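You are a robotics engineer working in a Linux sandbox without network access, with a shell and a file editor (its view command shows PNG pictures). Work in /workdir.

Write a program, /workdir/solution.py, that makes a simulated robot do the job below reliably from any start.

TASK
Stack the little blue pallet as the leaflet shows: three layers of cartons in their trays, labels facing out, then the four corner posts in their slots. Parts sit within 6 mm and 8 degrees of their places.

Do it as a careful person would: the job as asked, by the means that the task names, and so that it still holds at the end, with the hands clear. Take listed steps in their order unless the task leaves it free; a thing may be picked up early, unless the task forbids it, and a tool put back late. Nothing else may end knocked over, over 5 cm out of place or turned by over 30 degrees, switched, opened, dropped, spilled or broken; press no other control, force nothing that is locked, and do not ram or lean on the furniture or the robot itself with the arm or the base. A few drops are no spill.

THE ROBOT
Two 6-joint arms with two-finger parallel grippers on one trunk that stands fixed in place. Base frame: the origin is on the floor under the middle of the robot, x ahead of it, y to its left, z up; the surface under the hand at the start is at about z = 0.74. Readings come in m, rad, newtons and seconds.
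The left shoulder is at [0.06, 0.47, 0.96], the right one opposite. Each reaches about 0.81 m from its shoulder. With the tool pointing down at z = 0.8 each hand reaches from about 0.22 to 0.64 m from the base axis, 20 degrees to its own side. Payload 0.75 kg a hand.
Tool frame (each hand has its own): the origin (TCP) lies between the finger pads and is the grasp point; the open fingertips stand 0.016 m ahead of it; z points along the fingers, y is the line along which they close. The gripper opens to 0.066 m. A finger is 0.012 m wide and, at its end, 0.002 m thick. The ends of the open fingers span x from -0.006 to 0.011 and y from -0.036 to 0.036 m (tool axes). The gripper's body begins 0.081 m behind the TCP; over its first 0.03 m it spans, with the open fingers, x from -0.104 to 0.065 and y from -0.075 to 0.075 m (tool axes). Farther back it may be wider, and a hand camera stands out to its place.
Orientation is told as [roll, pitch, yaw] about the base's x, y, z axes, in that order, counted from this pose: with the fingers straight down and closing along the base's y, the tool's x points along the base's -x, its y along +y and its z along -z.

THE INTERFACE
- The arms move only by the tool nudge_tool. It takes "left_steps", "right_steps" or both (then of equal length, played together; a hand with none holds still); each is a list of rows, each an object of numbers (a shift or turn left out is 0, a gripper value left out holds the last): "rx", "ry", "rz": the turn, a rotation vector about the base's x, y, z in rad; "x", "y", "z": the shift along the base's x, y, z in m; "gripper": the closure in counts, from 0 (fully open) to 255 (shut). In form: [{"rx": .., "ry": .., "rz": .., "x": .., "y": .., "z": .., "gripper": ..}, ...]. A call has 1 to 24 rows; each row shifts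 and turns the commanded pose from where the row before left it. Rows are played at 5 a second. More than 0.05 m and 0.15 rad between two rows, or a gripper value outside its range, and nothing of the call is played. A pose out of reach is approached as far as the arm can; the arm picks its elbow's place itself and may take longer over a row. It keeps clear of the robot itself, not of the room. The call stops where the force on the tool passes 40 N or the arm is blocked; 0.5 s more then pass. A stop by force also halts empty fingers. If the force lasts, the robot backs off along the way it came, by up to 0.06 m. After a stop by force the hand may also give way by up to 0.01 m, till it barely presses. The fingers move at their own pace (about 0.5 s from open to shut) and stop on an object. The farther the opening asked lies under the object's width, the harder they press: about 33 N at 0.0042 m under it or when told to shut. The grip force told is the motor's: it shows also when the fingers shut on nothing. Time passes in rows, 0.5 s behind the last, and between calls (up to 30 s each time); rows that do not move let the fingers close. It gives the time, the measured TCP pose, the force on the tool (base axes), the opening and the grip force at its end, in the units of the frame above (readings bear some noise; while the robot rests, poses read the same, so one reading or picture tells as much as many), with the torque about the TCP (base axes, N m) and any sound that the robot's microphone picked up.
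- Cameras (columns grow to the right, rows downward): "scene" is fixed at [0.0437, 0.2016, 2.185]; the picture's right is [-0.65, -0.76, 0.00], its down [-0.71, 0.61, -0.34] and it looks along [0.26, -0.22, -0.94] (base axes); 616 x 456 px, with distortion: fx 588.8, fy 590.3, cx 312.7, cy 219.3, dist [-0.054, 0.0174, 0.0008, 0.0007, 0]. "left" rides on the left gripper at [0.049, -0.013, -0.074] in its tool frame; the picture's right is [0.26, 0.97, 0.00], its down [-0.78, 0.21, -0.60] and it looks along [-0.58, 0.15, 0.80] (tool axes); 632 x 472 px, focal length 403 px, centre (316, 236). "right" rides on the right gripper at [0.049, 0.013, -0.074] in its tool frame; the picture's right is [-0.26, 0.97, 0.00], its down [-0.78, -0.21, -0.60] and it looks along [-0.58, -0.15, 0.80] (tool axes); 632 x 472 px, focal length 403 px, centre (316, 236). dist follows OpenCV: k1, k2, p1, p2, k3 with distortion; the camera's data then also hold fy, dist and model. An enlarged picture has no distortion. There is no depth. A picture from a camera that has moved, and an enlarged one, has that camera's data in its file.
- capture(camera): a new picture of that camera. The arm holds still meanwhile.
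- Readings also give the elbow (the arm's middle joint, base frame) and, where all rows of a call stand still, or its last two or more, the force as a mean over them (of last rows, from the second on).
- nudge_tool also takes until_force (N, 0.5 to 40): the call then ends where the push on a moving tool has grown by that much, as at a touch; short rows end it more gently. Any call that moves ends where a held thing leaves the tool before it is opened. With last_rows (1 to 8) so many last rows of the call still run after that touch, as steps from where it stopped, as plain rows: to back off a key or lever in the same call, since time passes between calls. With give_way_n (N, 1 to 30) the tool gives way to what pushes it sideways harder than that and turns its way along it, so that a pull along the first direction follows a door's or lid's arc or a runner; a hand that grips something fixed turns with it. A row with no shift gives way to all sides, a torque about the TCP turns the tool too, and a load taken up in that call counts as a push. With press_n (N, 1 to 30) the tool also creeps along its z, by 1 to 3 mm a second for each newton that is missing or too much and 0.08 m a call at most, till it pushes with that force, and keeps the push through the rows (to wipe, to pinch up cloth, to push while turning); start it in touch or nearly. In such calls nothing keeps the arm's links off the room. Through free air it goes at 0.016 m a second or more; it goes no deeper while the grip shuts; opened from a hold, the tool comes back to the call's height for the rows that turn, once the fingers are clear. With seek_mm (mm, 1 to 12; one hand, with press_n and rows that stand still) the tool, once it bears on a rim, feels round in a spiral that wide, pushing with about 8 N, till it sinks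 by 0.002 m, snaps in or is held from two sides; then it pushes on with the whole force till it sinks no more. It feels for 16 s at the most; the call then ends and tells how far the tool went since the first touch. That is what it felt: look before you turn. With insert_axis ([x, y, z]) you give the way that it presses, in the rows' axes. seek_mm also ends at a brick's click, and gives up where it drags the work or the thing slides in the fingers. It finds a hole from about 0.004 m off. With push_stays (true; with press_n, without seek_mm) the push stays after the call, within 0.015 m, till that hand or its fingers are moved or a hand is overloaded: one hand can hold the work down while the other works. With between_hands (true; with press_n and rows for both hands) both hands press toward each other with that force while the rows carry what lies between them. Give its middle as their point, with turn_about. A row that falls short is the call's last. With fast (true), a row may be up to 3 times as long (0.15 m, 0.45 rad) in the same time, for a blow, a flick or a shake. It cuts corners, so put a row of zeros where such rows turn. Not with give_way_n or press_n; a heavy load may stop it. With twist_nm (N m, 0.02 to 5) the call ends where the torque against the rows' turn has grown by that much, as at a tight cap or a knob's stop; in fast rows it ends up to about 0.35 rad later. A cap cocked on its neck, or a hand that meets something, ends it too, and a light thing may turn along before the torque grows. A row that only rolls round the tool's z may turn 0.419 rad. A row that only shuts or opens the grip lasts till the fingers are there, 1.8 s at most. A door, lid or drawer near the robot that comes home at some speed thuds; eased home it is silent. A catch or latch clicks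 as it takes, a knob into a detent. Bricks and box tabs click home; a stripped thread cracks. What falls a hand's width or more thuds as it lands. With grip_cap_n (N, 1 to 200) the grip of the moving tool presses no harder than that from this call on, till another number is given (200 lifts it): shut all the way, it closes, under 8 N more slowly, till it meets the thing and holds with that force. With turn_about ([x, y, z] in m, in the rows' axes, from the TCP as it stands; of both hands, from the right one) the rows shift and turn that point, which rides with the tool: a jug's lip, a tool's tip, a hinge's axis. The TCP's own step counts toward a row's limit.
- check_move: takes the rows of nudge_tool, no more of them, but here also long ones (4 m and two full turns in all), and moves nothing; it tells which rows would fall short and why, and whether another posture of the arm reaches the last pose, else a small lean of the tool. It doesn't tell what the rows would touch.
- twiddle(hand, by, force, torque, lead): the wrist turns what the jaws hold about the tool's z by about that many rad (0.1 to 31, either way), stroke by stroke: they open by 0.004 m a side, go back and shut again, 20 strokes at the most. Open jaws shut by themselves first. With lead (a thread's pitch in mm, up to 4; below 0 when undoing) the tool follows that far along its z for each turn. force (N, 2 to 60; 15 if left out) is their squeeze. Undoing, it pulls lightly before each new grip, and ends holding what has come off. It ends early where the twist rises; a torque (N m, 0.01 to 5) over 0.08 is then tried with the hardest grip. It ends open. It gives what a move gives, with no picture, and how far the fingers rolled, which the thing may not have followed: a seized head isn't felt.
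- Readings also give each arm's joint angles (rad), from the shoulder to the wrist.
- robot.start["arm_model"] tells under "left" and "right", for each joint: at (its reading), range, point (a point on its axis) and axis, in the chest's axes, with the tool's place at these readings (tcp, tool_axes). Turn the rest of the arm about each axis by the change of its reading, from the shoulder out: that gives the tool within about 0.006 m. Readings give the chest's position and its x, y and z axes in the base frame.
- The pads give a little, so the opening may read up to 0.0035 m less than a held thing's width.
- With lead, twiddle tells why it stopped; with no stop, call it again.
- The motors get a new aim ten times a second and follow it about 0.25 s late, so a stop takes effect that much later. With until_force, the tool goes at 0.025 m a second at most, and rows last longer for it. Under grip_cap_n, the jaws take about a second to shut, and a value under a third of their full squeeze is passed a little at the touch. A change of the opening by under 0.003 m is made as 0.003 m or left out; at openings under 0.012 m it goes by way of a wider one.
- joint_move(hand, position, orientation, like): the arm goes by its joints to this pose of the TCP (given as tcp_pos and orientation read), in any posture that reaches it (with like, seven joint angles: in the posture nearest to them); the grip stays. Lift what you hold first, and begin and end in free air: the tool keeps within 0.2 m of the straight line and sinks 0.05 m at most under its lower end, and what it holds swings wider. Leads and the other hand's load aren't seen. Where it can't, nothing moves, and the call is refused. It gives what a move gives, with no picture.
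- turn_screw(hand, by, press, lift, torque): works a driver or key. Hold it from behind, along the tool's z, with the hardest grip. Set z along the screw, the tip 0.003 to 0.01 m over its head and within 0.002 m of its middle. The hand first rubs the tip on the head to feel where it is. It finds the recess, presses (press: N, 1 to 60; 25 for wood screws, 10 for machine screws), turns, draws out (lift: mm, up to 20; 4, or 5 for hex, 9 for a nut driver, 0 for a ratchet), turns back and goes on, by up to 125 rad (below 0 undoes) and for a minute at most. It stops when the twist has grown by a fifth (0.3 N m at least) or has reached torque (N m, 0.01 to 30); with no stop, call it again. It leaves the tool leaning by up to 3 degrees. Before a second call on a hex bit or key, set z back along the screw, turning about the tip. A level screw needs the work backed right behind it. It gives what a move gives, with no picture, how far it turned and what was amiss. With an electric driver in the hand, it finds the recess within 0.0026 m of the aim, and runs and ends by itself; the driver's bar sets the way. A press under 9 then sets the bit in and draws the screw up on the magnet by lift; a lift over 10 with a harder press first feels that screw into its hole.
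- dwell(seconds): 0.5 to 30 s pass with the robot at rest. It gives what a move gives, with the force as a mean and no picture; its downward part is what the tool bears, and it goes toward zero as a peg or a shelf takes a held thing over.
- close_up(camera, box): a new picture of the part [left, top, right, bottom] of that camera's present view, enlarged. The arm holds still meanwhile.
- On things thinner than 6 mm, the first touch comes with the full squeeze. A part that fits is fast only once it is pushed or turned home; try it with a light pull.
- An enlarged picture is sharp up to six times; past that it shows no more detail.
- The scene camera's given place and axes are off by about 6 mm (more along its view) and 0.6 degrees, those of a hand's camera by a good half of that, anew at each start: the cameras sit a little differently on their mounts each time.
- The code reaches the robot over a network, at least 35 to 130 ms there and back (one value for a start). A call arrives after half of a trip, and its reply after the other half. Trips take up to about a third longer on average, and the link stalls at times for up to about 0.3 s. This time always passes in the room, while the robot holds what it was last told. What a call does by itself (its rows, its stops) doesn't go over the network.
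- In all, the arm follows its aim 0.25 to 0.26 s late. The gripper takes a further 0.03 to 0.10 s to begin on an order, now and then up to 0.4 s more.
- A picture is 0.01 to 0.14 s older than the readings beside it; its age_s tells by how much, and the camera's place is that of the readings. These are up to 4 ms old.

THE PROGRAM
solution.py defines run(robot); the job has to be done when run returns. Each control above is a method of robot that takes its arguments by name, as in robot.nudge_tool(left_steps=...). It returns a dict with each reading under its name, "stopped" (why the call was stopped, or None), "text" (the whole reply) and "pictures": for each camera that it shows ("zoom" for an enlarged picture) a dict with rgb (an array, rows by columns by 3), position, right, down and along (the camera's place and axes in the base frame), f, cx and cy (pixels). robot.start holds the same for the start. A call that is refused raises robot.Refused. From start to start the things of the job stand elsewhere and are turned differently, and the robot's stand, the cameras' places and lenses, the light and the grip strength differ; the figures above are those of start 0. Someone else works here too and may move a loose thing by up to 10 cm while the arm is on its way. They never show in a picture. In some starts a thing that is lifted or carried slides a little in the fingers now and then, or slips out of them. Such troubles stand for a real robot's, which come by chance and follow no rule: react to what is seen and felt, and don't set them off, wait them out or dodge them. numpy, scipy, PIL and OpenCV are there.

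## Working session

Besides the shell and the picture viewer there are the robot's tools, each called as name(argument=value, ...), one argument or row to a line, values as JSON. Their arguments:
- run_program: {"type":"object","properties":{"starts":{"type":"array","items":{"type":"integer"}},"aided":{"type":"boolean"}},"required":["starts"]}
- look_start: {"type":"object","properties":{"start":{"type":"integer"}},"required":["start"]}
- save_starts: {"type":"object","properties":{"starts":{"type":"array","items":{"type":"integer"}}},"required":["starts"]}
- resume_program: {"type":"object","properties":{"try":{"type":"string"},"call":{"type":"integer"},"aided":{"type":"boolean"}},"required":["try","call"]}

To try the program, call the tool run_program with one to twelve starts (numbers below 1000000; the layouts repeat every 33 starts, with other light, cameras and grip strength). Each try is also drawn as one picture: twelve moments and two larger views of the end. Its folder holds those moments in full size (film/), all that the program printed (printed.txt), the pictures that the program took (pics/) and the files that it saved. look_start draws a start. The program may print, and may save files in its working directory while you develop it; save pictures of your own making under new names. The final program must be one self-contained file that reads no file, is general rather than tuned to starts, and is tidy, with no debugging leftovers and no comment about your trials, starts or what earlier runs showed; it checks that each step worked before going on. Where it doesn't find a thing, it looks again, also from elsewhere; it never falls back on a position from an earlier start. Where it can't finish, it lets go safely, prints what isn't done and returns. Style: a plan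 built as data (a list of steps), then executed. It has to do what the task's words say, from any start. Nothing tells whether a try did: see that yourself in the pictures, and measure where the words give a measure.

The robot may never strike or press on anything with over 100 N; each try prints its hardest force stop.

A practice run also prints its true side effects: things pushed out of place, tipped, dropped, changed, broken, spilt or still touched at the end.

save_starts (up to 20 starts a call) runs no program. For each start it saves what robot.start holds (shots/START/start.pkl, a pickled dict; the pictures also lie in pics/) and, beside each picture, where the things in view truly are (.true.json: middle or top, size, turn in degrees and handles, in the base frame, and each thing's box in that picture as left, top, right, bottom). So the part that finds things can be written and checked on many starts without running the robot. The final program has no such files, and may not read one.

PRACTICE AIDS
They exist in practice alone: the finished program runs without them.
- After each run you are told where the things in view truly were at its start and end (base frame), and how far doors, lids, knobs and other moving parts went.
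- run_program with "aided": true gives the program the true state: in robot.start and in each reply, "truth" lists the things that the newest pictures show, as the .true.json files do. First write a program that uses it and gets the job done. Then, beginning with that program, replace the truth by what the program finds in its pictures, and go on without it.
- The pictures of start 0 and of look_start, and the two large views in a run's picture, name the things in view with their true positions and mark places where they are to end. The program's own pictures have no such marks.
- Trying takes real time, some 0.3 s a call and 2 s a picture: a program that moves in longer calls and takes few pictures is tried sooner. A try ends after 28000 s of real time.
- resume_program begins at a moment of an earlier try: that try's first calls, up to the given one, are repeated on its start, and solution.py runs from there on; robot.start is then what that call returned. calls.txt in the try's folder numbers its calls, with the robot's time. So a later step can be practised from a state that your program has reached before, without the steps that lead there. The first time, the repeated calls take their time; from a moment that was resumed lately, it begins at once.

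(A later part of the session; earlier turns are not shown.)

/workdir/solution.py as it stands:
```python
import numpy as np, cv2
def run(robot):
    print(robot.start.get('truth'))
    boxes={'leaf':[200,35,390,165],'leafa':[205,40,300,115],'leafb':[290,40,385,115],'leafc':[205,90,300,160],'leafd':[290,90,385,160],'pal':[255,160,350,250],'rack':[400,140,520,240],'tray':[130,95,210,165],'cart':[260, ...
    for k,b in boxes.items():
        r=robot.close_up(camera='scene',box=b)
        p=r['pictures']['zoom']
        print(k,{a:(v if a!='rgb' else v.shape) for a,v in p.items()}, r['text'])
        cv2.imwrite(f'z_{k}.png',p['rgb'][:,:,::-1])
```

View /workdir/tmp/a.png

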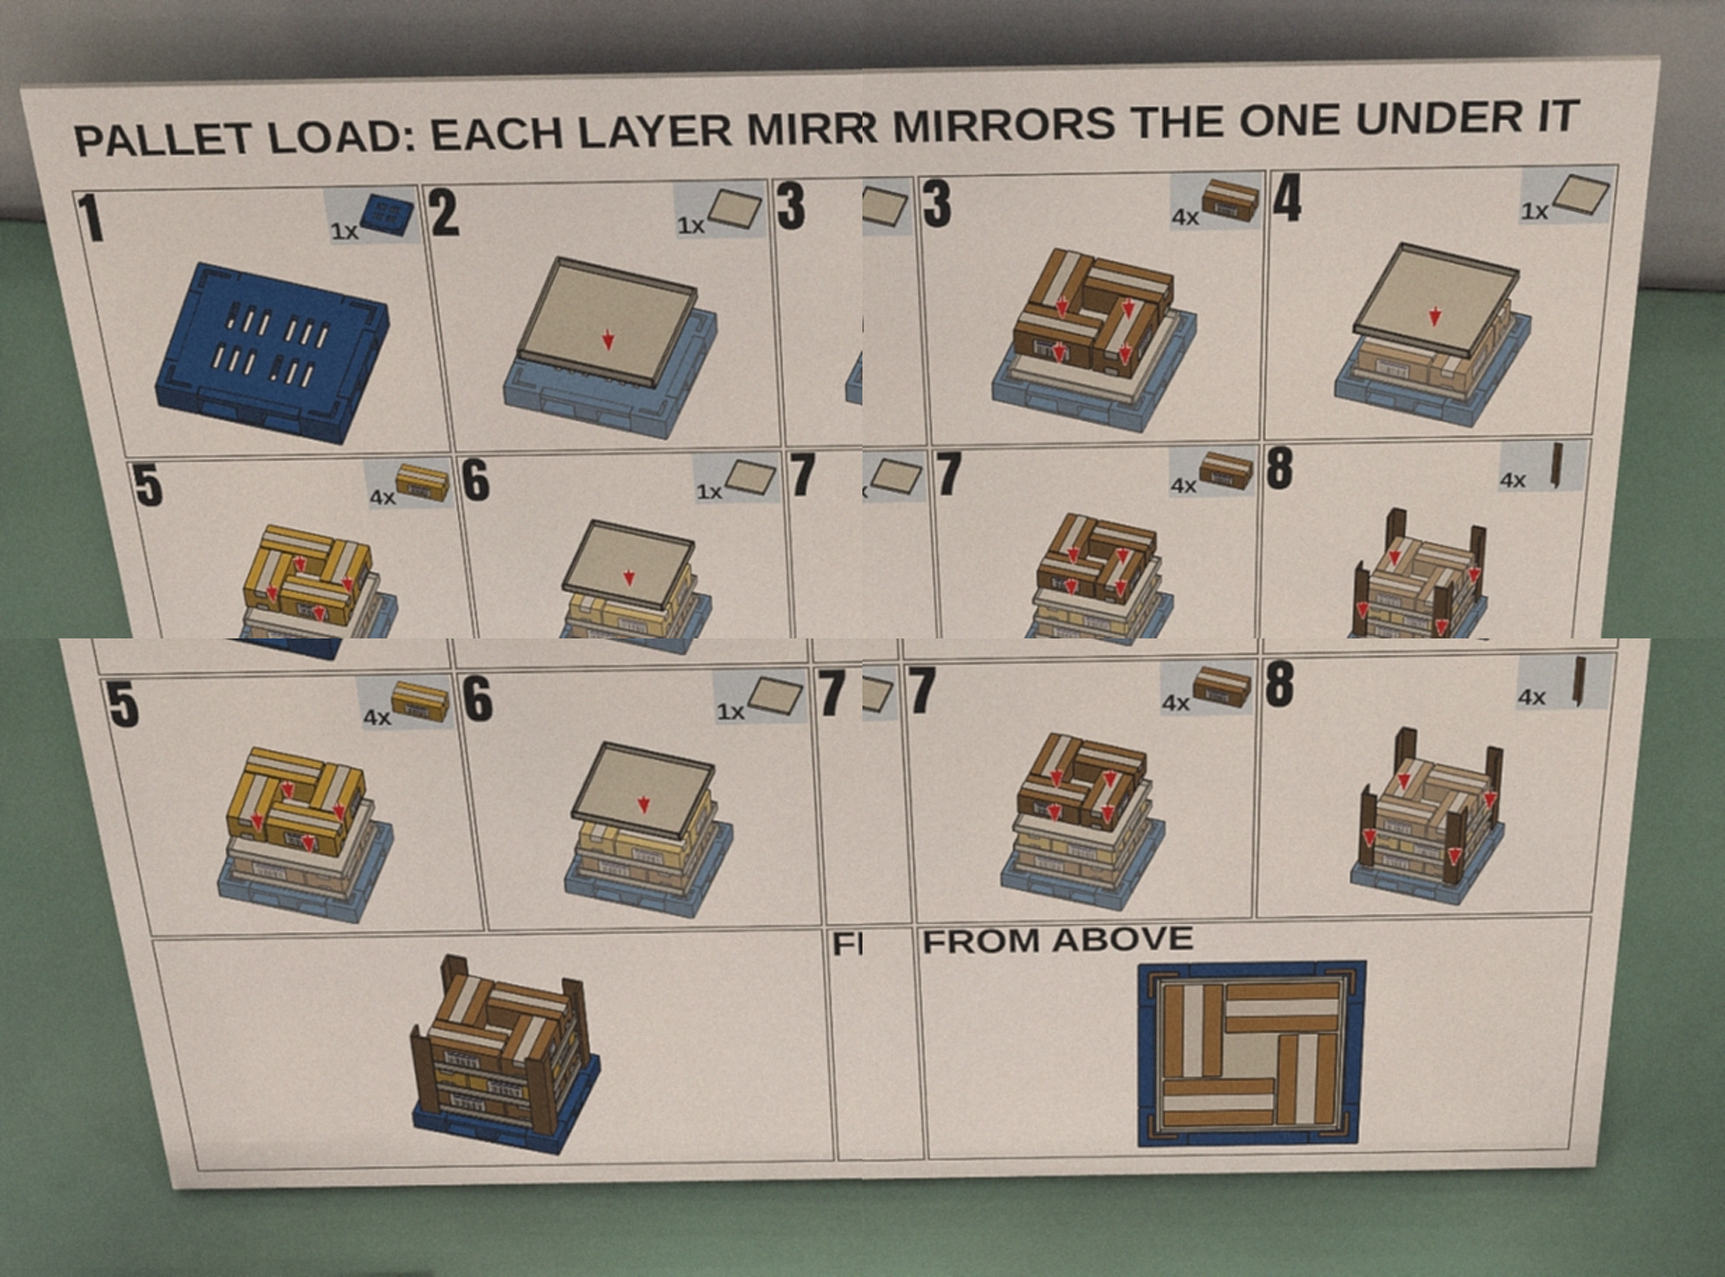

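View /workdir/tmp/b.png

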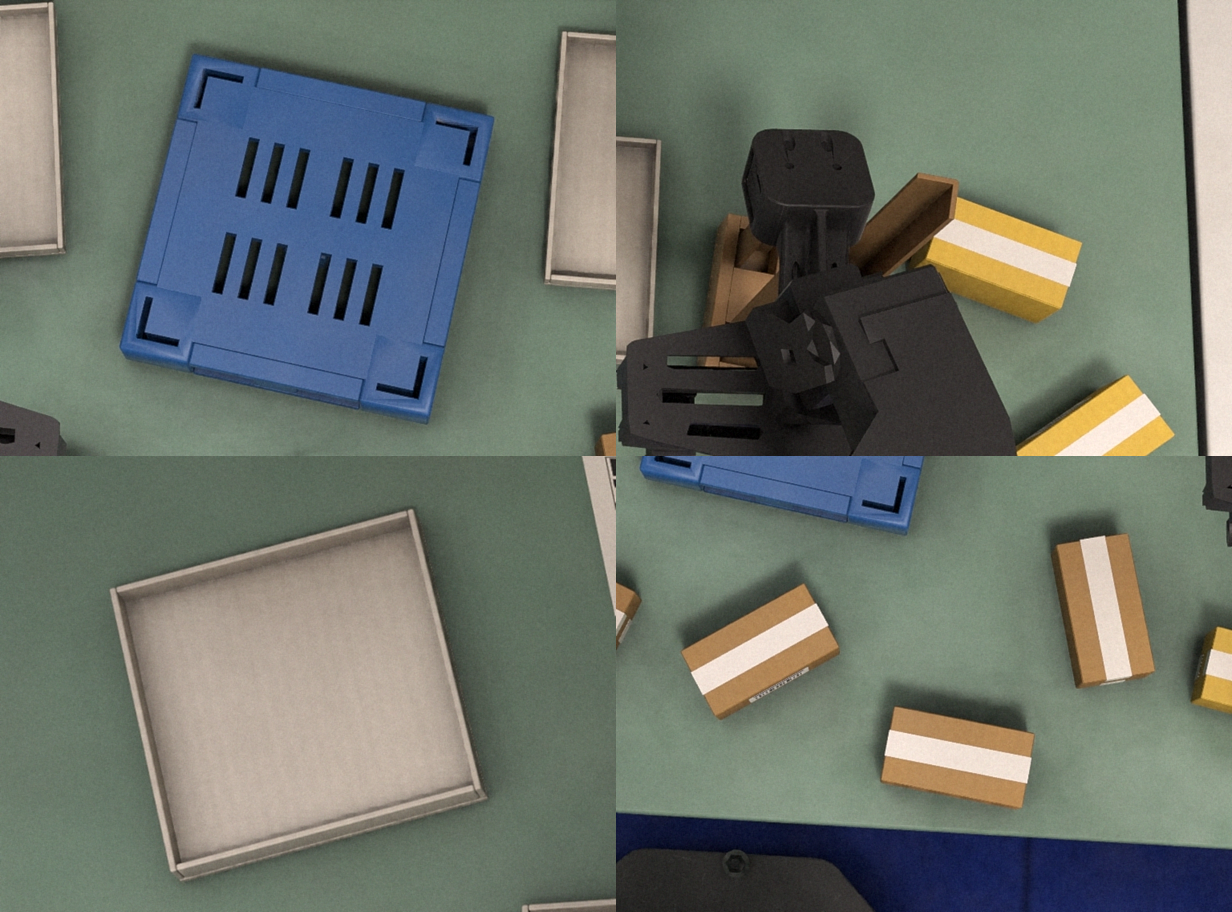

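View /workdir/runs/004_start1/film.png

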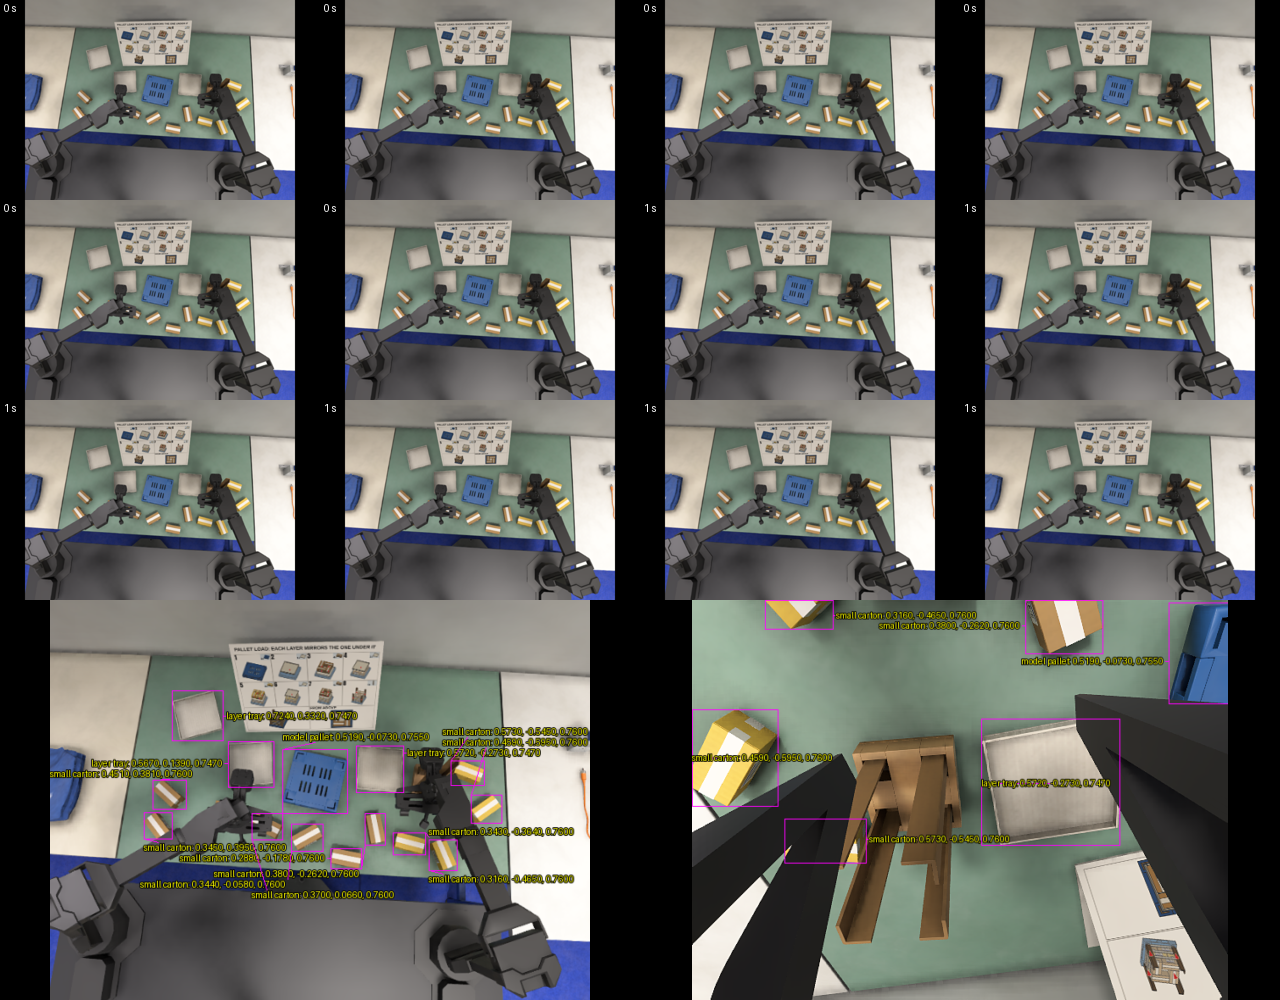

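```bash
cd /workdir; cat > dev/stats.py <<'E'
import pickle,numpy as np,json
np.set_printoptions(precision=3,suppress=True,linewidth=200)
for s in range(33):
    d=pickle.load(open(f'shots/{s}/start.pkl','rb'))
    th={}
    for c in ['scene','left','right']:
        for t in json.load(open(f'shots/{s}/pics/000_{c}.true.json'))['things']:
            th[(t['name'],tuple(t['centre']))]=t
    L=np.array(d['arm_model']['left']['point'][1])+d['chest position']; R=np.array(d['arm_model']['right']['point'][1])+d['chest position']
    p=[t for t in th.values() if 'pallet' in t['name']]
    tr=[t for t in th.values() if 'tray' in t['name']]
    ca=[t for t in th.values() if 'carton' in t['name']]
    oth=[t['name'] for t in th.values() if not any(k in t['name'] for k in['pallet','tray','carton'])]
    dl=lambda t:np.linalg.norm(np.array(t['centre'][:2])-L[:2]); dr=lambda t:np.linalg.norm(np.array(t['centre'][:2])-R[:2])
    print(s,'L',L,'pal',p and (p[0]['centre'],p[0]['yaw'],round(dl(p[0]),2),round(dr(p[0]),2)),'trays',[float(round(min(dl(t),dr(t)),2)) for t in tr],len(ca),'maxc %.2f'%max(min(dl(t),dr(t)) for t in ca),'nR',sum(dr(t)<0.6 for t in ca),set(tuple(t['size']) for t in ca),oth,'cam',d['pictures']['scene']['position'],d['pictures']['scene']['f'])
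E
python3 dev/stats.py | sed 's/np.float64//g'
```

```text
0 L [0.06 0.47 0.96] pal ([0.54, -0.07, 0.755], -82.0, (0.72), (0.62)) trays [0.65, 0.58, 0.62] 12 maxc 0.70 nR 6 {(0.084, 0.044, 0.04)} [] cam [0.044 0.202 2.185] 588.8
1 L [0.06 0.47 0.96] pal ([0.519, -0.073, 0.755], -99.0, (0.71), (0.61)) trays [0.61, 0.55, 0.68] 12 maxc 0.52 nR 7 {(0.084, 0.044, 0.04)} [] cam [ 0.221 -0.125  1.929] 439.9
2 L [0.06 0.47 0.96] pal ([0.458, -0.019, 0.755], -81.0, (0.63), (0.6)) trays [0.59, 0.57, 0.58] 12 maxc 0.72 nR 6 {(0.084, 0.044, 0.04)} [] cam [-0.251 -0.794  1.759] 588.8
3 L [0.06 0.47 0.96] pal ([0.472, 0.022, 0.755], -89.0, (0.61), (0.64)) trays [0.54, 0.6, 0.52] 12 maxc 0.62 nR 6 {(0.084, 0.044, 0.04)} [] cam [0.064 0.199 2.226] 588.8
4 L [0.06 0.47 0.96] pal ([0.505, 0.077, 0.755], -90.0, (0.59), (0.71)) trays [0.52, 0.62, 0.49] 12 maxc 0.71 nR 5 {(0.084, 0.044, 0.04)} [] cam [0.034 0.107 2.267] 588.8
5 L [0.06 0.47 0.96] pal ([0.561, -0.009, 0.755], -89.0, (0.69), (0.68)) trays [0.62, 0.57, 0.62] 12 maxc 0.55 nR 6 {(0.084, 0.044, 0.04)} [] cam [0.253 0.136 1.943] 417.4
6 L [0.06 0.47 0.96] pal ([0.583, 0.018, 0.755], -81.0, (0.69), (0.72)) trays [0.59, 0.62, 0.63] 12 maxc 0.74 nR 5 {(0.084, 0.044, 0.04)} [] cam [0.195 0.124 1.945] 470.6
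7 L [0.06 0.47 0.96] pal ([0.51, -0.022, 0.755], -99.0, (0.67), (0.64)) trays [0.57, 0.6, 0.59] 12 maxc 0.54 nR 6 {(0.084, 0.044, 0.04)} [] cam [ 0.138 -0.088  1.898] 436.7
8 L [0.06 0.47 0.96] pal ([0.56, -0.021, 0.755], -104.0, (0.7), (0.67)) trays [0.58, 0.56, 0.6] 12 maxc 0.67 nR 5 {(0.084, 0.044, 0.04)} [] cam [0.122 0.063 1.905] 480.0
9 L [0.06 0.47 0.96] pal ([0.567, -0.092, 0.755], -177.0, (0.76), (0.63)) trays [0.66, 0.55, 0.57] 12 maxc 0.59 nR 6 {(0.084, 0.044, 0.04)} [] cam [ 0.265 -0.181  1.924] 492.6
10 L [0.06 0.47 0.96] pal ([0.523, -0.012, 0.755], -99.0, (0.67), (0.65)) trays [0.58, 0.59, 0.6] 12 maxc 0.59 nR 7 {(0.084, 0.044, 0.04)} [] cam [0.091 0.056 1.869] 472.1
11 L [0.06 0.47 0.96] pal ([0.486, -0.013, 0.755], -94.0, (0.64), (0.62)) trays [0.6, 0.55, 0.59] 12 maxc 0.71 nR 4 {(0.084, 0.044, 0.04)} [] cam [-0.123 -0.077  2.27 ] 588.8
12 L [0.06 0.47 0.96] pal ([0.577, -0.054, 0.755], 96.0, (0.74), (0.66)) trays [0.66, 0.57, 0.68] 12 maxc 0.57 nR 7 {(0.084, 0.044, 0.04)} [] cam [ 0.252 -0.134  1.939] 469.6
13 L [0.06 0.47 0.96] pal ([0.584, 0.027, 0.755], -97.0, (0.69), (0.72)) trays [0.6, 0.62, 0.58] 12 maxc 0.56 nR 7 {(0.084, 0.044, 0.04)} [] cam [0.256 0.308 1.883] 389.4
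14 L [0.06 0.47 0.96] pal ([0.517, -0.021, 0.755], -97.0, (0.67), (0.64)) trays [0.62, 0.55, 0.54] 12 maxc 0.63 nR 5 {(0.084, 0.044, 0.04)} [] cam [ 0.157 -0.273  1.876] 481.4
15 L [0.06 0.47 0.96] pal ([0.591, 0.029, 0.755], -103.0, (0.69), (0.73)) trays [0.58, 0.6, 0.65] 12 maxc 0.52 nR 7 {(0.084, 0.044, 0.04)} [] cam [ 0.272 -0.011  1.925] 453.3
16 L [0.06 0.47 0.96] pal ([0.549, -0.012, 0.755], -91.0, (0.69), (0.67)) trays [0.61, 0.6, 0.64] 12 maxc 0.65 nR 6 {(0.084, 0.044, 0.04)} [] cam [ 0.076 -0.356  2.187] 588.8
17 L [0.06 0.47 0.96] pal ([0.552, 0.069, 0.755], -178.0, (0.63), (0.73)) trays [0.53, 0.6, 0.51] 12 maxc 0.67 nR 6 {(0.084, 0.044, 0.04)} [] cam [-0.052  0.172  2.207] 588.8
18 L [0.06 0.47 0.96] pal ([0.524, 0.081, 0.755], -87.0, (0.61), (0.72)) trays [0.52, 0.62, 0.48] 12 maxc 0.68 nR 5 {(0.084, 0.044, 0.04)} [] cam [ 0.116 -0.467  1.777] 483.9
19 L [0.06 0.47 0.96] pal ([0.595, -0.103, 0.755], -90.0, (0.78), (0.65)) trays [0.69, 0.56, 0.58] 12 maxc 0.57 nR 7 {(0.084, 0.044, 0.04)} [] cam [ 0.051 -0.45   2.2  ] 588.8
20 L [0.06 0.47 0.96] pal ([0.509, -0.02, 0.755], -180.0, (0.66), (0.64)) trays [0.6, 0.56, 0.57] 12 maxc 0.56 nR 7 {(0.084, 0.044, 0.04)} [] cam [-0.142 -0.904  2.345] 588.8
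21 L [0.06 0.47 0.96] pal ([0.513, 0.037, 0.755], 88.0, (0.63), (0.68)) trays [0.62, 0.62, 0.58] 12 maxc 0.73 nR 5 {(0.084, 0.044, 0.04)} [] cam [ 0.099 -0.025  2.264] 588.8
22 L [0.06 0.47 0.96] pal ([0.499, -0.112, 0.755], -96.0, (0.73), (0.57)) trays [0.61, 0.53, 0.65] 12 maxc 0.62 nR 7 {(0.084, 0.044, 0.04)} [] cam [0.243 0.098 1.874] 358.3
23 L [0.06 0.47 0.96] pal ([0.553, 0.078, 0.755], -84.0, (0.63), (0.74)) trays [0.54, 0.6, 0.52] 12 maxc 0.57 nR 7 {(0.084, 0.044, 0.04)} [] cam [0.054 0.467 2.209] 509.3
24 L [0.06 0.47 0.96] pal ([0.565, -0.02, 0.755], 103.0, (0.7), (0.68)) trays [0.56, 0.58, 0.69] 12 maxc 0.57 nR 7 {(0.084, 0.044, 0.04)} [] cam [0.088 0.1   2.201] 588.8
25 L [0.06 0.47 0.96] pal ([0.522, -0.019, 0.755], -77.0, (0.67), (0.65)) trays [0.57, 0.61, 0.6] 12 maxc 0.71 nR 6 {(0.084, 0.044, 0.04)} [] cam [0.192 0.075 1.918] 502.5
26 L [0.06 0.47 0.96] pal ([0.553, 0.045, 0.755], -4.0, (0.65), (0.71)) trays [0.55, 0.58, 0.58] 12 maxc 0.62 nR 5 {(0.084, 0.044, 0.04)} [] cam [ 0.186 -0.028  1.963] 513.0
27 L [0.06 0.47 0.96] pal ([0.585, -0.033, 0.755], -1.0, (0.73), (0.68)) trays [0.62, 0.57, 0.55] 12 maxc 0.55 nR 7 {(0.084, 0.044, 0.04)} [] cam [0.005 0.346 2.196] 573.3
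28 L [0.06 0.47 0.96] pal ([0.579, -0.085, 0.755], -95.0, (0.76), (0.65)) trays [0.63, 0.58, 0.62] 12 maxc 0.71 nR 6 {(0.084, 0.044, 0.04)} [] cam [ 0.125 -0.227  1.91 ] 469.1
29 L [0.06 0.47 0.96] pal ([0.524, -0.018, 0.755], -87.0, (0.67), (0.65)) trays [0.56, 0.57, 0.6] 12 maxc 0.61 nR 6 {(0.084, 0.044, 0.04)} [] cam [ 0.193 -0.134  1.964] 415.6
30 L [0.06 0.47 0.96] pal ([0.487, 0.08, 0.755], -88.0, (0.58), (0.7)) trays [0.57, 0.63, 0.52] 12 maxc 0.71 nR 5 {(0.084, 0.044, 0.04)} [] cam [-0.249 -0.732  1.853] 588.8
31 L [0.06 0.47 0.96] pal ([0.489, 0.086, 0.755], -91.0, (0.58), (0.7)) trays [0.48, 0.62, 0.55] 12 maxc 0.66 nR 6 {(0.084, 0.044, 0.04)} [] cam [ 0.222 -0.028  1.944] 455.4
32 L [0.06 0.47 0.96] pal ([0.575, 0.045, 0.755], 9.0, (0.67), (0.73)) trays [0.61, 0.67, 0.57] 12 maxc 0.57 nR 5 {(0.084, 0.044, 0.04)} [] cam [0.147 0.174 2.258] 560.7
```

```bash
cd /workdir; cat > dev/kin0.py <<'E'
import pickle,numpy as np
from scipy.spatial.transform import Rotation as Ro
np.set_printoptions(precision=4,suppress=True,linewidth=200)
for s in (0,5):
  d=pickle.load(open(f'shots/{s}/start.pkl','rb'))
  for h in ('left','right'):
    m=d['arm_model'][h]
    P=np.array(m['point']);A=np.array(m['axis']);q=np.array(m['at']);t=np.array(m['tcp']);T=np.array(m['tool_axes']).T
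    for i in range(7):
        if i==2: continue
        R=Ro.from_rotvec(-q[i]*A[i]/np.linalg.norm(A[i])).as_matrix()
        for j in range(i+1,7):
            P[j]=P[i]+R@(P[j]-P[i]);A[j]=R@A[j]
        t=P[i]+R@(t-P[i]);T=R@T
    print(h);print(np.hstack([P,A]));print(t);print(T)
E
python3 dev/kin0.py
```

```text
left
[[ 0.06    0.47   -0.0481  0.      0.     -1.    ]
 [ 0.06    0.47    0.     -0.      1.      0.    ]
 [ 0.06    0.47    0.      0.      0.      0.    ]
 [ 0.1196  0.4701  0.3    -0.      1.      0.    ]
 [ 0.1195  0.4701  0.5     0.      0.     -1.    ]
 [ 0.1196  0.4701  0.6     0.      1.     -0.    ]
 [ 0.1196  0.47    0.7047 -0.0001  0.     -1.    ]]
[0.1195 0.47   0.7998]
[[ 1.      0.0008 -0.0007]
 [-0.0008  1.     -0.    ]
 [ 0.0008 -0.      1.    ]]
right
[[ 0.06   -0.47   -0.048   0.      0.      1.    ]
 [ 0.06   -0.47    0.     -0.      1.      0.    ]
 [ 0.06   -0.47    0.      0.      0.      0.    ]
 [ 0.1195 -0.47    0.3    -0.      1.      0.    ]
 [ 0.1196 -0.47    0.5     0.0001  0.      1.    ]
 [ 0.1196 -0.47    0.6    -0.      1.     -0.    ]
 [ 0.1195 -0.47    0.7047  0.     -0.      1.    ]]
[ 0.1195 -0.47    0.7997]
[[ 1.     -0.0008 -0.0008]
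 [ 0.0008  1.      0.0001]
 [ 0.0008 -0.      1.    ]]
left
[[ 0.06    0.47   -0.0481  0.      0.     -1.    ]
 [ 0.06    0.47    0.     -0.      1.      0.    ]
 [ 0.06    0.47    0.      0.      0.      0.    ]
 [ 0.1196  0.47    0.3    -0.      1.      0.    ]
 [ 0.1195  0.47    0.5     0.0001 -0.     -1.    ]
 [ 0.1195  0.47    0.6    -0.      1.     -0.0001]
 [ 0.1195  0.47    0.7048  0.0001 -0.0001 -1.    ]]
[0.1193 0.47   0.7998]
[[ 1.      0.0008 -0.0009]
 [-0.0008  1.      0.0001]
 [ 0.0009 -0.0001  1.    ]]
right
[[ 0.06   -0.47   -0.048   0.      0.      1.    ]
 [ 0.06   -0.47    0.      0.0001  1.      0.    ]
 [ 0.06   -0.47    0.      0.      0.      0.    ]
 [ 0.1195 -0.47    0.3     0.0001  1.      0.    ]
 [ 0.1195 -0.47    0.5     0.0001  0.0001  1.    ]
 [ 0.1196 -0.47    0.6001  0.0002  1.     -0.0001]
 [ 0.1196 -0.47    0.7048  0.0001  0.0001  1.    ]]
[ 0.1196 -0.47    0.7998]
[[ 1.     -0.0007 -0.0007]
 [ 0.0006  1.      0.0001]
 [ 0.0007 -0.0001  1.    ]]
```

```bash
cd /workdir; cat > dev/base0.py <<'E'
import numpy as np, cv2, time, pickle
from scipy.spatial.transform import Rotation as Ro
np.set_printoptions(precision=4,suppress=True,linewidth=200)
def Rx(a): c,s=np.cos(a),np.sin(a); return np.array([[1,0,0],[0,c,-s],[0,s,c]])
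def Ry(a): c,s=np.cos(a),np.sin(a); return np.array([[c,0,s],[0,1,0],[-s,0,c]])
def Rz(a): c,s=np.cos(a),np.sin(a); return np.array([[c,-s,0],[s,c,0],[0,0,1]])
def mk(R=None,p=(0,0,0)):
    T=np.eye(4); T[:3,3]=p
    if R is not None: T[:3,:3]=R
    return T
inv=np.linalg.inv
DOWN=np.diag([-1.,1,-1])
SG={'left':-1,'right':1}
SH={'left':np.array([.06,.47,.96]),'right':np.array([.06,-.47,.96])}
def fk(h,q):
    s=SG[h]
    T=mk(Rz(s*q[0])@Ry(q[1]),SH[h])@mk(Ry(q[2]),(.05955,0,.3))@mk(Rz(s*q[3])@Ry(q[4])@Rz(s*q[5]),(0,0,.3))@mk(None,(0,0,.1998))
    return T
def pose(r,h):
    return mk(Ro.from_euler('xyz',r[h+'_orientation']).as_matrix()@DOWN,r[h+'_tcp_pos'])
def joints(r,h): return np.delete(np.array(r[h+'_joint angles']),2)
def rows_to(A,B,step=0.04,turn=0.13):
    d=B[:3,3]-A[:3,3]; w=Ro.from_matrix(B[:3,:3]@A[:3,:3].T).as_rotvec()
    n=int(max(1,np.ceil(np.linalg.norm(d)/step),np.ceil(np.linalg.norm(w)/turn)))
    return [dict(x=d[0]/n,y=d[1]/n,z=d[2]/n,rx=w[0]/n,ry=w[1]/n,rz=w[2]/n) for _ in range(n)]
def tool(p,yaw=0,tilt=0,spin=0):
    return mk(Rz(yaw)@Ry(-tilt)@DOWN@Rz(spin),p)
def save(name,p): cv2.imwrite(name+'.png',p['rgb'][:,:,::-1])
E
cat > dev/e1.py <<'E'
LOG=[]
def run(robot):
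    cmd={h:pose(robot.start,h) for h in SG}
    def go(h,T,**kw):
        rows=rows_to(cmd[h],T)
        for i in range(0,len(rows),24):
            t=time.time()
            r=robot.nudge_tool(**{h+'_steps':rows[i:i+24]},**kw)
            dt=time.time()-t
        cmd[h]=T
        P=pose(r,h)
        print(h,'to',T[:3,3],'err',(P[:3,3]-T[:3,3])*1000,np.degrees(Ro.from_matrix(P[:3,:3]@T[:3,:3].T).as_rotvec()),'fk',(fk(h,joints(r,h))[:3,3]-P[:3,3])*1000,r[h+'_force'],r['stopped'],list(r['pictures']),'%.2f'%dt,r['clock'])
        return r
    def cap(c,name):
        t=time.time(); r=robot.capture(camera=c); print('cap',time.time()-t); LOG.append((name,r)); return r
    def zoom(c,box,name):
        t=time.time(); r=robot.close_up(camera=c,box=box); print('zoom',time.time()-t); LOG.append((name,r)); save(name,r['pictures']['zoom']); return r
    def zs(p,half,name):
        c=robot.start['pictures']['scene']; d=np.array(p)-c['position']
        u=c['cx']+c['f']*(d@c['right'])/(d@c['along']); v=c['cy']+c['f']*(d@c['down'])/(d@c['along'])
        return zoom('scene',[int(u-half*1.35),int(v-half),int(u+half*1.35),int(v+half)],name)
    r=go('left',tool([.30,.45,1.1])); print(r['text']); print(r.keys())
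    go('right',tool([.30,-.6,1.1]))
    cap('scene','s')
    zs([.52,-.44,.83],38,'rack')
    zs([.519,-.073,.77],38,'pal')
    r=go('right',tool([.42,-.43,1.0])); cap('right','r1')
    r=go('right',tool([.46,-.43,.96])); cap('right','r2')
    r=go('right',tool([.40,-.43,1.0]))
    r=go('right',tool([.40,-.43,.90],tilt=.5)); cap('right','r3')
    r=go('right',tool([.35,-.40,1.0]))
    r=go('right',tool([.35,-.15,1.0],yaw=0.6))
    r=go('right',tool([.44,-.13,.84],yaw=0.6)); cap('right','r4')
    r=go('right',tool([.35,-.10,1.0],yaw=0))
    r=go('left',tool([.35,.2,1.0],yaw=-np.pi/2,tilt=.9)); cap('left','g1')
    r=go('right',tool([.35,-.05,1.0],yaw=np.pi/2)); cap('left','g2')
    r=go('right',tool([.35,-.05,1.0],yaw=np.pi/2)); 
    r=robot.nudge_tool(right_steps=[{'gripper':255}]); print(r['text']);cap('left','g3'); cap('right','g4')
    pickle.dump(LOG,open('log.pkl','wb'))
E
cat dev/base0.py dev/e1.py > solution.py
```

```text
(no output)
```

run_program(
  starts=[1],
  aided=true,
)

```text
start 1: the program ran to its end; ended at 26 s after 25 calls; force stops 0; side effects: none; picture: runs/005_start1/film.png
truly, at the start (base frame, m): model pallet middle [0.519, -0.073, 0.755], turned -99.0 degrees; layer tray middle [0.567, 0.139, 0.747], turned -83.0 degrees; small carton middle [0.38, -0.262, 0.76], turned 13.0 degrees; small carton middle [0.288, -0.178, 0.76], turned 82.0 degrees; small carton middle [0.451, 0.381, 0.76], turned 53.0 degrees; small carton middle [0.345, 0.395, 0.76], turned 44.0 degrees; layer tray middle [0.572, -0.273, 0.747], turned -92.0 degrees; small carton middle [0.343, -0.364, 0.76], turned 78.0 degrees; small carton middle [0.459, -0.595, 0.76], turned 127.0 degrees; small carton middle [0.573, -0.545, 0.76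], turned 72.0 degrees; small carton middle [0.316, -0.465, 0.76], turned -156.0 degrees; layer tray middle [0.724, 0.332, 0.747], turned 109.0 degrees; small carton middle [0.413, 0.185, 0.76], turned -94.0 degrees; small carton middle [0.317, 0.276, 0.76], turned 112.0 degrees; small carton middle [0.344, -0.058, 0.76], turned -58.0 degrees; small carton middle [0.37, 0.066, 0.76], turned -113.0 degrees
truly, at the end (base frame, m): model pallet middle [0.519, -0.073, 0.755], turned -99.0 degrees; layer tray middle [0.567, 0.139, 0.747], turned -83.0 degrees; small carton middle [0.38, -0.262, 0.76], turned 13.0 degrees; small carton middle [0.288, -0.178, 0.76], turned 82.0 degrees; small carton middle [0.451, 0.381, 0.76], turned 53.0 degrees; small carton middle [0.345, 0.395, 0.76], turned 44.0 degrees; layer tray middle [0.572, -0.273, 0.747], turned -92.0 degrees; small carton middle [0.343, -0.364, 0.76], turned 78.0 degrees; small carton middle [0.459, -0.595, 0.76], turned 127.0 degrees; small carton middle [0.573, -0.545, 0.76], turned 72.0 degrees; small carton middle [0.316, -0.465, 0.76], turned -156.0 degrees; layer tray middle [0.724, 0.332, 0.747], turned 109.0 degrees; small carton middle [0.413, 0.185, 0.76], turned -94.0 degrees; small carton middle [0.317, 0.276, 0.76], turned 112.0 degrees; small carton middle [0.344, -0.058, 0.76], turned -58.0 degrees; small carton middle [0.37, 0.066, 0.76], turned -113.0 degrees
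0.048  -0.0367] [-4.5, -1.2, -1.1] None [] 1.39 6.8
cap 0.5691432952880859
right to [ 0.46 -0.43  0.96] err [-5.8  0.2  0.4] [ 0.2865  0.4011 -0.001 ] fk [-0.3539 -0.1168 -0.7621] [-5.7, 0.0, -1.0] None [] 0.73 7.9
cap 0.5638542175292969
right to [ 0.4  -0.43  1.  ] err [ 4.1 -1.3 -2.2] [ 0.2866  0.1143 -0.1149] fk [-0.2567 -0.4373  0.1096] [6.4, -0.6, 0.2] None [] 0.61 8.9
right to [ 0.4  -0.43  0.9 ] err [-0.2 -2.1  0.8] [ 0.2526  0.458  -0.0355] fk [-0.3685 -0.0682 -0.2937] [2.2, 0.5, -0.1] None [] 1.05 10.3
cap 0.7764887809753418
right to [ 0.35 -0.4   1.  ] err [ 0.5 -3.3  1.6] [-0.2296 -0.4008 -0.1154] fk [0.3346 0.4902 0.0772] [-3.8, -1.1, -1.3] None [] 0.95 11.8
right to [ 0.35 -0.15  1.  ] err [ 1.3 -1.3 -1.2] [-0.0968  0.142  -0.1719] fk [ 0.1782 -0.6274  0.0364] [-4.0, -4.5, -1.2] None [] 1.48 13.8
right to [ 0.44 -0.13  0.84] err [-3.  -4.5  0.8] [-0.3206  0.2668 -0.1715] fk [-0.3045  0.257   0.2532] [-5.4, -4.6, 1.0] None [] 1.31 15.3
cap 0.8350636959075928
right to [ 0.35 -0.1   1.  ] err [ -0.9  -2.8 -14.4] [-1.4337  0.5121  0.2929] fk [-0.2261  0.6003  0.2834] [0.8, 1.0, -3.3] None [] 1.03 17.0
left to [0.35 0.2  1.  ] err [-0.1  2.3  4.1] [ 0.0384  1.4617 -0.3615] fk [ 0.092  -0.0938 -0.3408] [-4.4, 1.4, -1.0] None [] 2.27 20.5
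cap 0.8468186855316162
right to [ 0.35 -0.05  1.  ] err [ 1.  -2.7 -1.1] [ 0.0023  0.8021 -0.3321] fk [0.0761 0.1625 0.3467] [-4.5, -7.2, -3.0] None [] 1.92 23.9
cap 0.549921989440918
right to [ 0.35 -0.05  1.  ] err [ 0.9 -2.6 -1.1] [ 0.1153  0.802  -0.1021] fk [-0.1503  0.2916  0.3511] [-5.2, -5.4, -1.5] None [] 0.57 24.8
clock: 25.9
left_tcp_pos: [0.3503, 0.2013, 1.0051]
left_orientation: [-0.031, -0.902, -1.555]
left_force: [-2.5, 1.3, -0.6]
left_mean force: [-3.5, 1.15, -0.09]
left_wrist_torque: [0.07, -0.06, 0.03]
left_finger_gap: 0.0659
left_grip_force: 0.0
left_joint angles: [0.363, -0.044, 0.0, 2.075, 1.035, 1.037, -1.738]
left_elbow: [0.1031, 0.4537, 1.2621]
right_tcp_pos: [0.3508, -0.0524, 0.999]
right_orientation: [0.016, -0.002, 1.569]
right_force: [-5.5, -7.3, -2.4]
right_mean force: [-4.83, -6.91, -2.71]
right_wrist_torque: [0.11, -0.12, 0.0]
right_finger_gap: 0.0
right_grip_force: 25.4
right_joint angles: [0.958, 0.564, 0.0, 0.949, 0.012, 1.635, -0.611]
right_elbow: [0.1811, -0.298, 1.1819]
right joints allow a turn about the tool's z of: [3.665, -2.443]
chest position: [0.0001, 0.0, 0.9599]
chest axes: [[1.0, 0.0, 0.0], [0.0, 1.0, 0.0], [0.0, 0.0, 1.0]]
cap 0.7734434604644775
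cap 0.4916679859161377
```

```bash
cd /workdir/runs/005_start1; ls pics | tr '\n' ' '; head -32 printed.txt | cut -c1-400; cat > /workdir/dev/tile.py <<'E'
import cv2,numpy as np,sys
out,cols,scale=sys.argv[1],int(sys.argv[2]),float(sys.argv[3])
ims=[]
for f in sys.argv[4:]:
    im=cv2.imread(f); im=cv2.resize(im,(int(632*scale),int(472*scale)),interpolation=cv2.INTER_AREA if scale<1 else cv2.INTER_CUBIC)
    cv2.putText(im,f.split('/')[-1][:-4],(3,14),0,0.5,(0,0,255),1); ims.append(im)
while len(ims)%cols: ims.append(np.zeros_like(ims[0]))
cv2.imwrite(out,np.vstack([np.hstack(ims[i:i+cols]) for i in range(0,len(ims),cols)]))
E
python3 /workdir/dev/tile.py /workdir/tmp/a.png 3 1 $(ls pics/*.png | tail -n +5)
```

```text
000_left.json 000_left.png 000_right.json 000_right.png 000_scene.json 000_scene.png 003_scene.json 003_scene.png 004_zoom.json 004_zoom.png 005_zoom.json 005_zoom.png 007_right.json 007_right.png 009_right.json 009_right.png 013_right.json 013_right.png 018_right.json 018_right.png 022_left.json 022_left.png 024_left.json 024_left.png 028_left.json 028_left.png 029_right.json 029_right.png left to [0.3  0.45 1.1 ] err [1.5 0.7 2.9] [-0.5163  0.687   0.1177] fk [ 0.0442 -0.1019 -0.1289] [0.4, 0.3, -1.8] None [] 1.62 2.6
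clock: 2.6
left_tcp_pos: [0.3015, 0.4507, 1.1029]
left_orientation: [-0.009, 0.012, 0.002]
left_force: [0.4, 0.3, -1.8]
left_wrist_torque: [0.03, -0.17, -0.01]
left_finger_gap: 0.0659
left_grip_force: 0.0
left_joint angles: [0.072, -0.368, 0.0, 1.801, 0.01, 1.721, 0.073]
left_elbow: [0.008, 0.4739, 1.261]
right_tcp_pos: [0.4018, -0.3386, 1.0017]
right_orientation: [-0.004, 0.012, 0.002]
right_force: [1.6, 1.1, 1.1]
right_wrist_torque: [-0.06, 0.07, 0.03]
right_finger_gap: 0.0659
right_grip_force: 0.1
right_joint angles: [0.367, 0.047, 0.0, 1.709, 0.002, 1.398, 0.363]
right_elbow: [0.129, -0.444, 1.257]
left joints allow a turn about the tool's z of: [2.967, -2.967]
chest position: [0.0001, 0.0, 0.9599]
chest axes: [[1.0, 0.0, 0.0], [0.0, 1.0, 0.0], [0.0, 0.0, 1.0]]
dict_keys(['stopped', 'text', 'clock', 'left_tcp_pos', 'left_orientation', 'left_force', 'left_wrist_torque', 'left_finger_gap', 'left_grip_force', 'left_joint angles', 'left_elbow', 'right_tcp_pos', 'right_orientation', 'right_force', 'right_wrist_torque', 'right_finger_gap', 'right_grip_force', 'right_joint angles', 'right_elbow', "left joints allow a turn about the tool's z of", 'chest position
right to [ 0.3 -0.6  1.1] err [1.5 0.3 0.9] [0.5157 0.001  0.2292] fk [-0.0077 -0.3335 -0.1465] [-3.2, 1.3, -3.5] None [] 1.37 4.8
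cap 0.7087907791137695
zoom 0.6233346462249756
zoom 0.5197696685791016
right to [ 0.42 -0.43  1.  ] err [-4.7 -1.1  1. ] [ 0.2865  0.4011 -0.001 ] fk [ 0.2506 -0.048  -0.0367] [-4.5, -1.2, -1.1] None [] 1.39 6.8
cap 0.5691432952880859
right to [ 0.46 -0.43  0.96] err [-5.8  0.2  0.4] [ 0.2865  0.4011 -0.001 ] fk [-0.3539 -0.1168 -0.7621] [-5.7, 0.0, -1.0] None [] 0.73 7.9
cap 0.5638542175292969
right to [ 0.4  -0.43  1.  ] err [ 4.1 -1.3 -2.2] [ 0.2866  0.1143 -0.1149] fk [-0.2567 -0.4373  0.1096] [6.4, -0.6, 0.2] None [] 0.61 8.9
right to [ 0.4  -0.43  0.9 ] err [-0.2 -2.1  0.8] [ 0.2526  0.458  -0.0355] fk [-0.3685 -0.0682 -0.2937] [2.2, 0.5, -0.1] None [] 1.05 10.3
```

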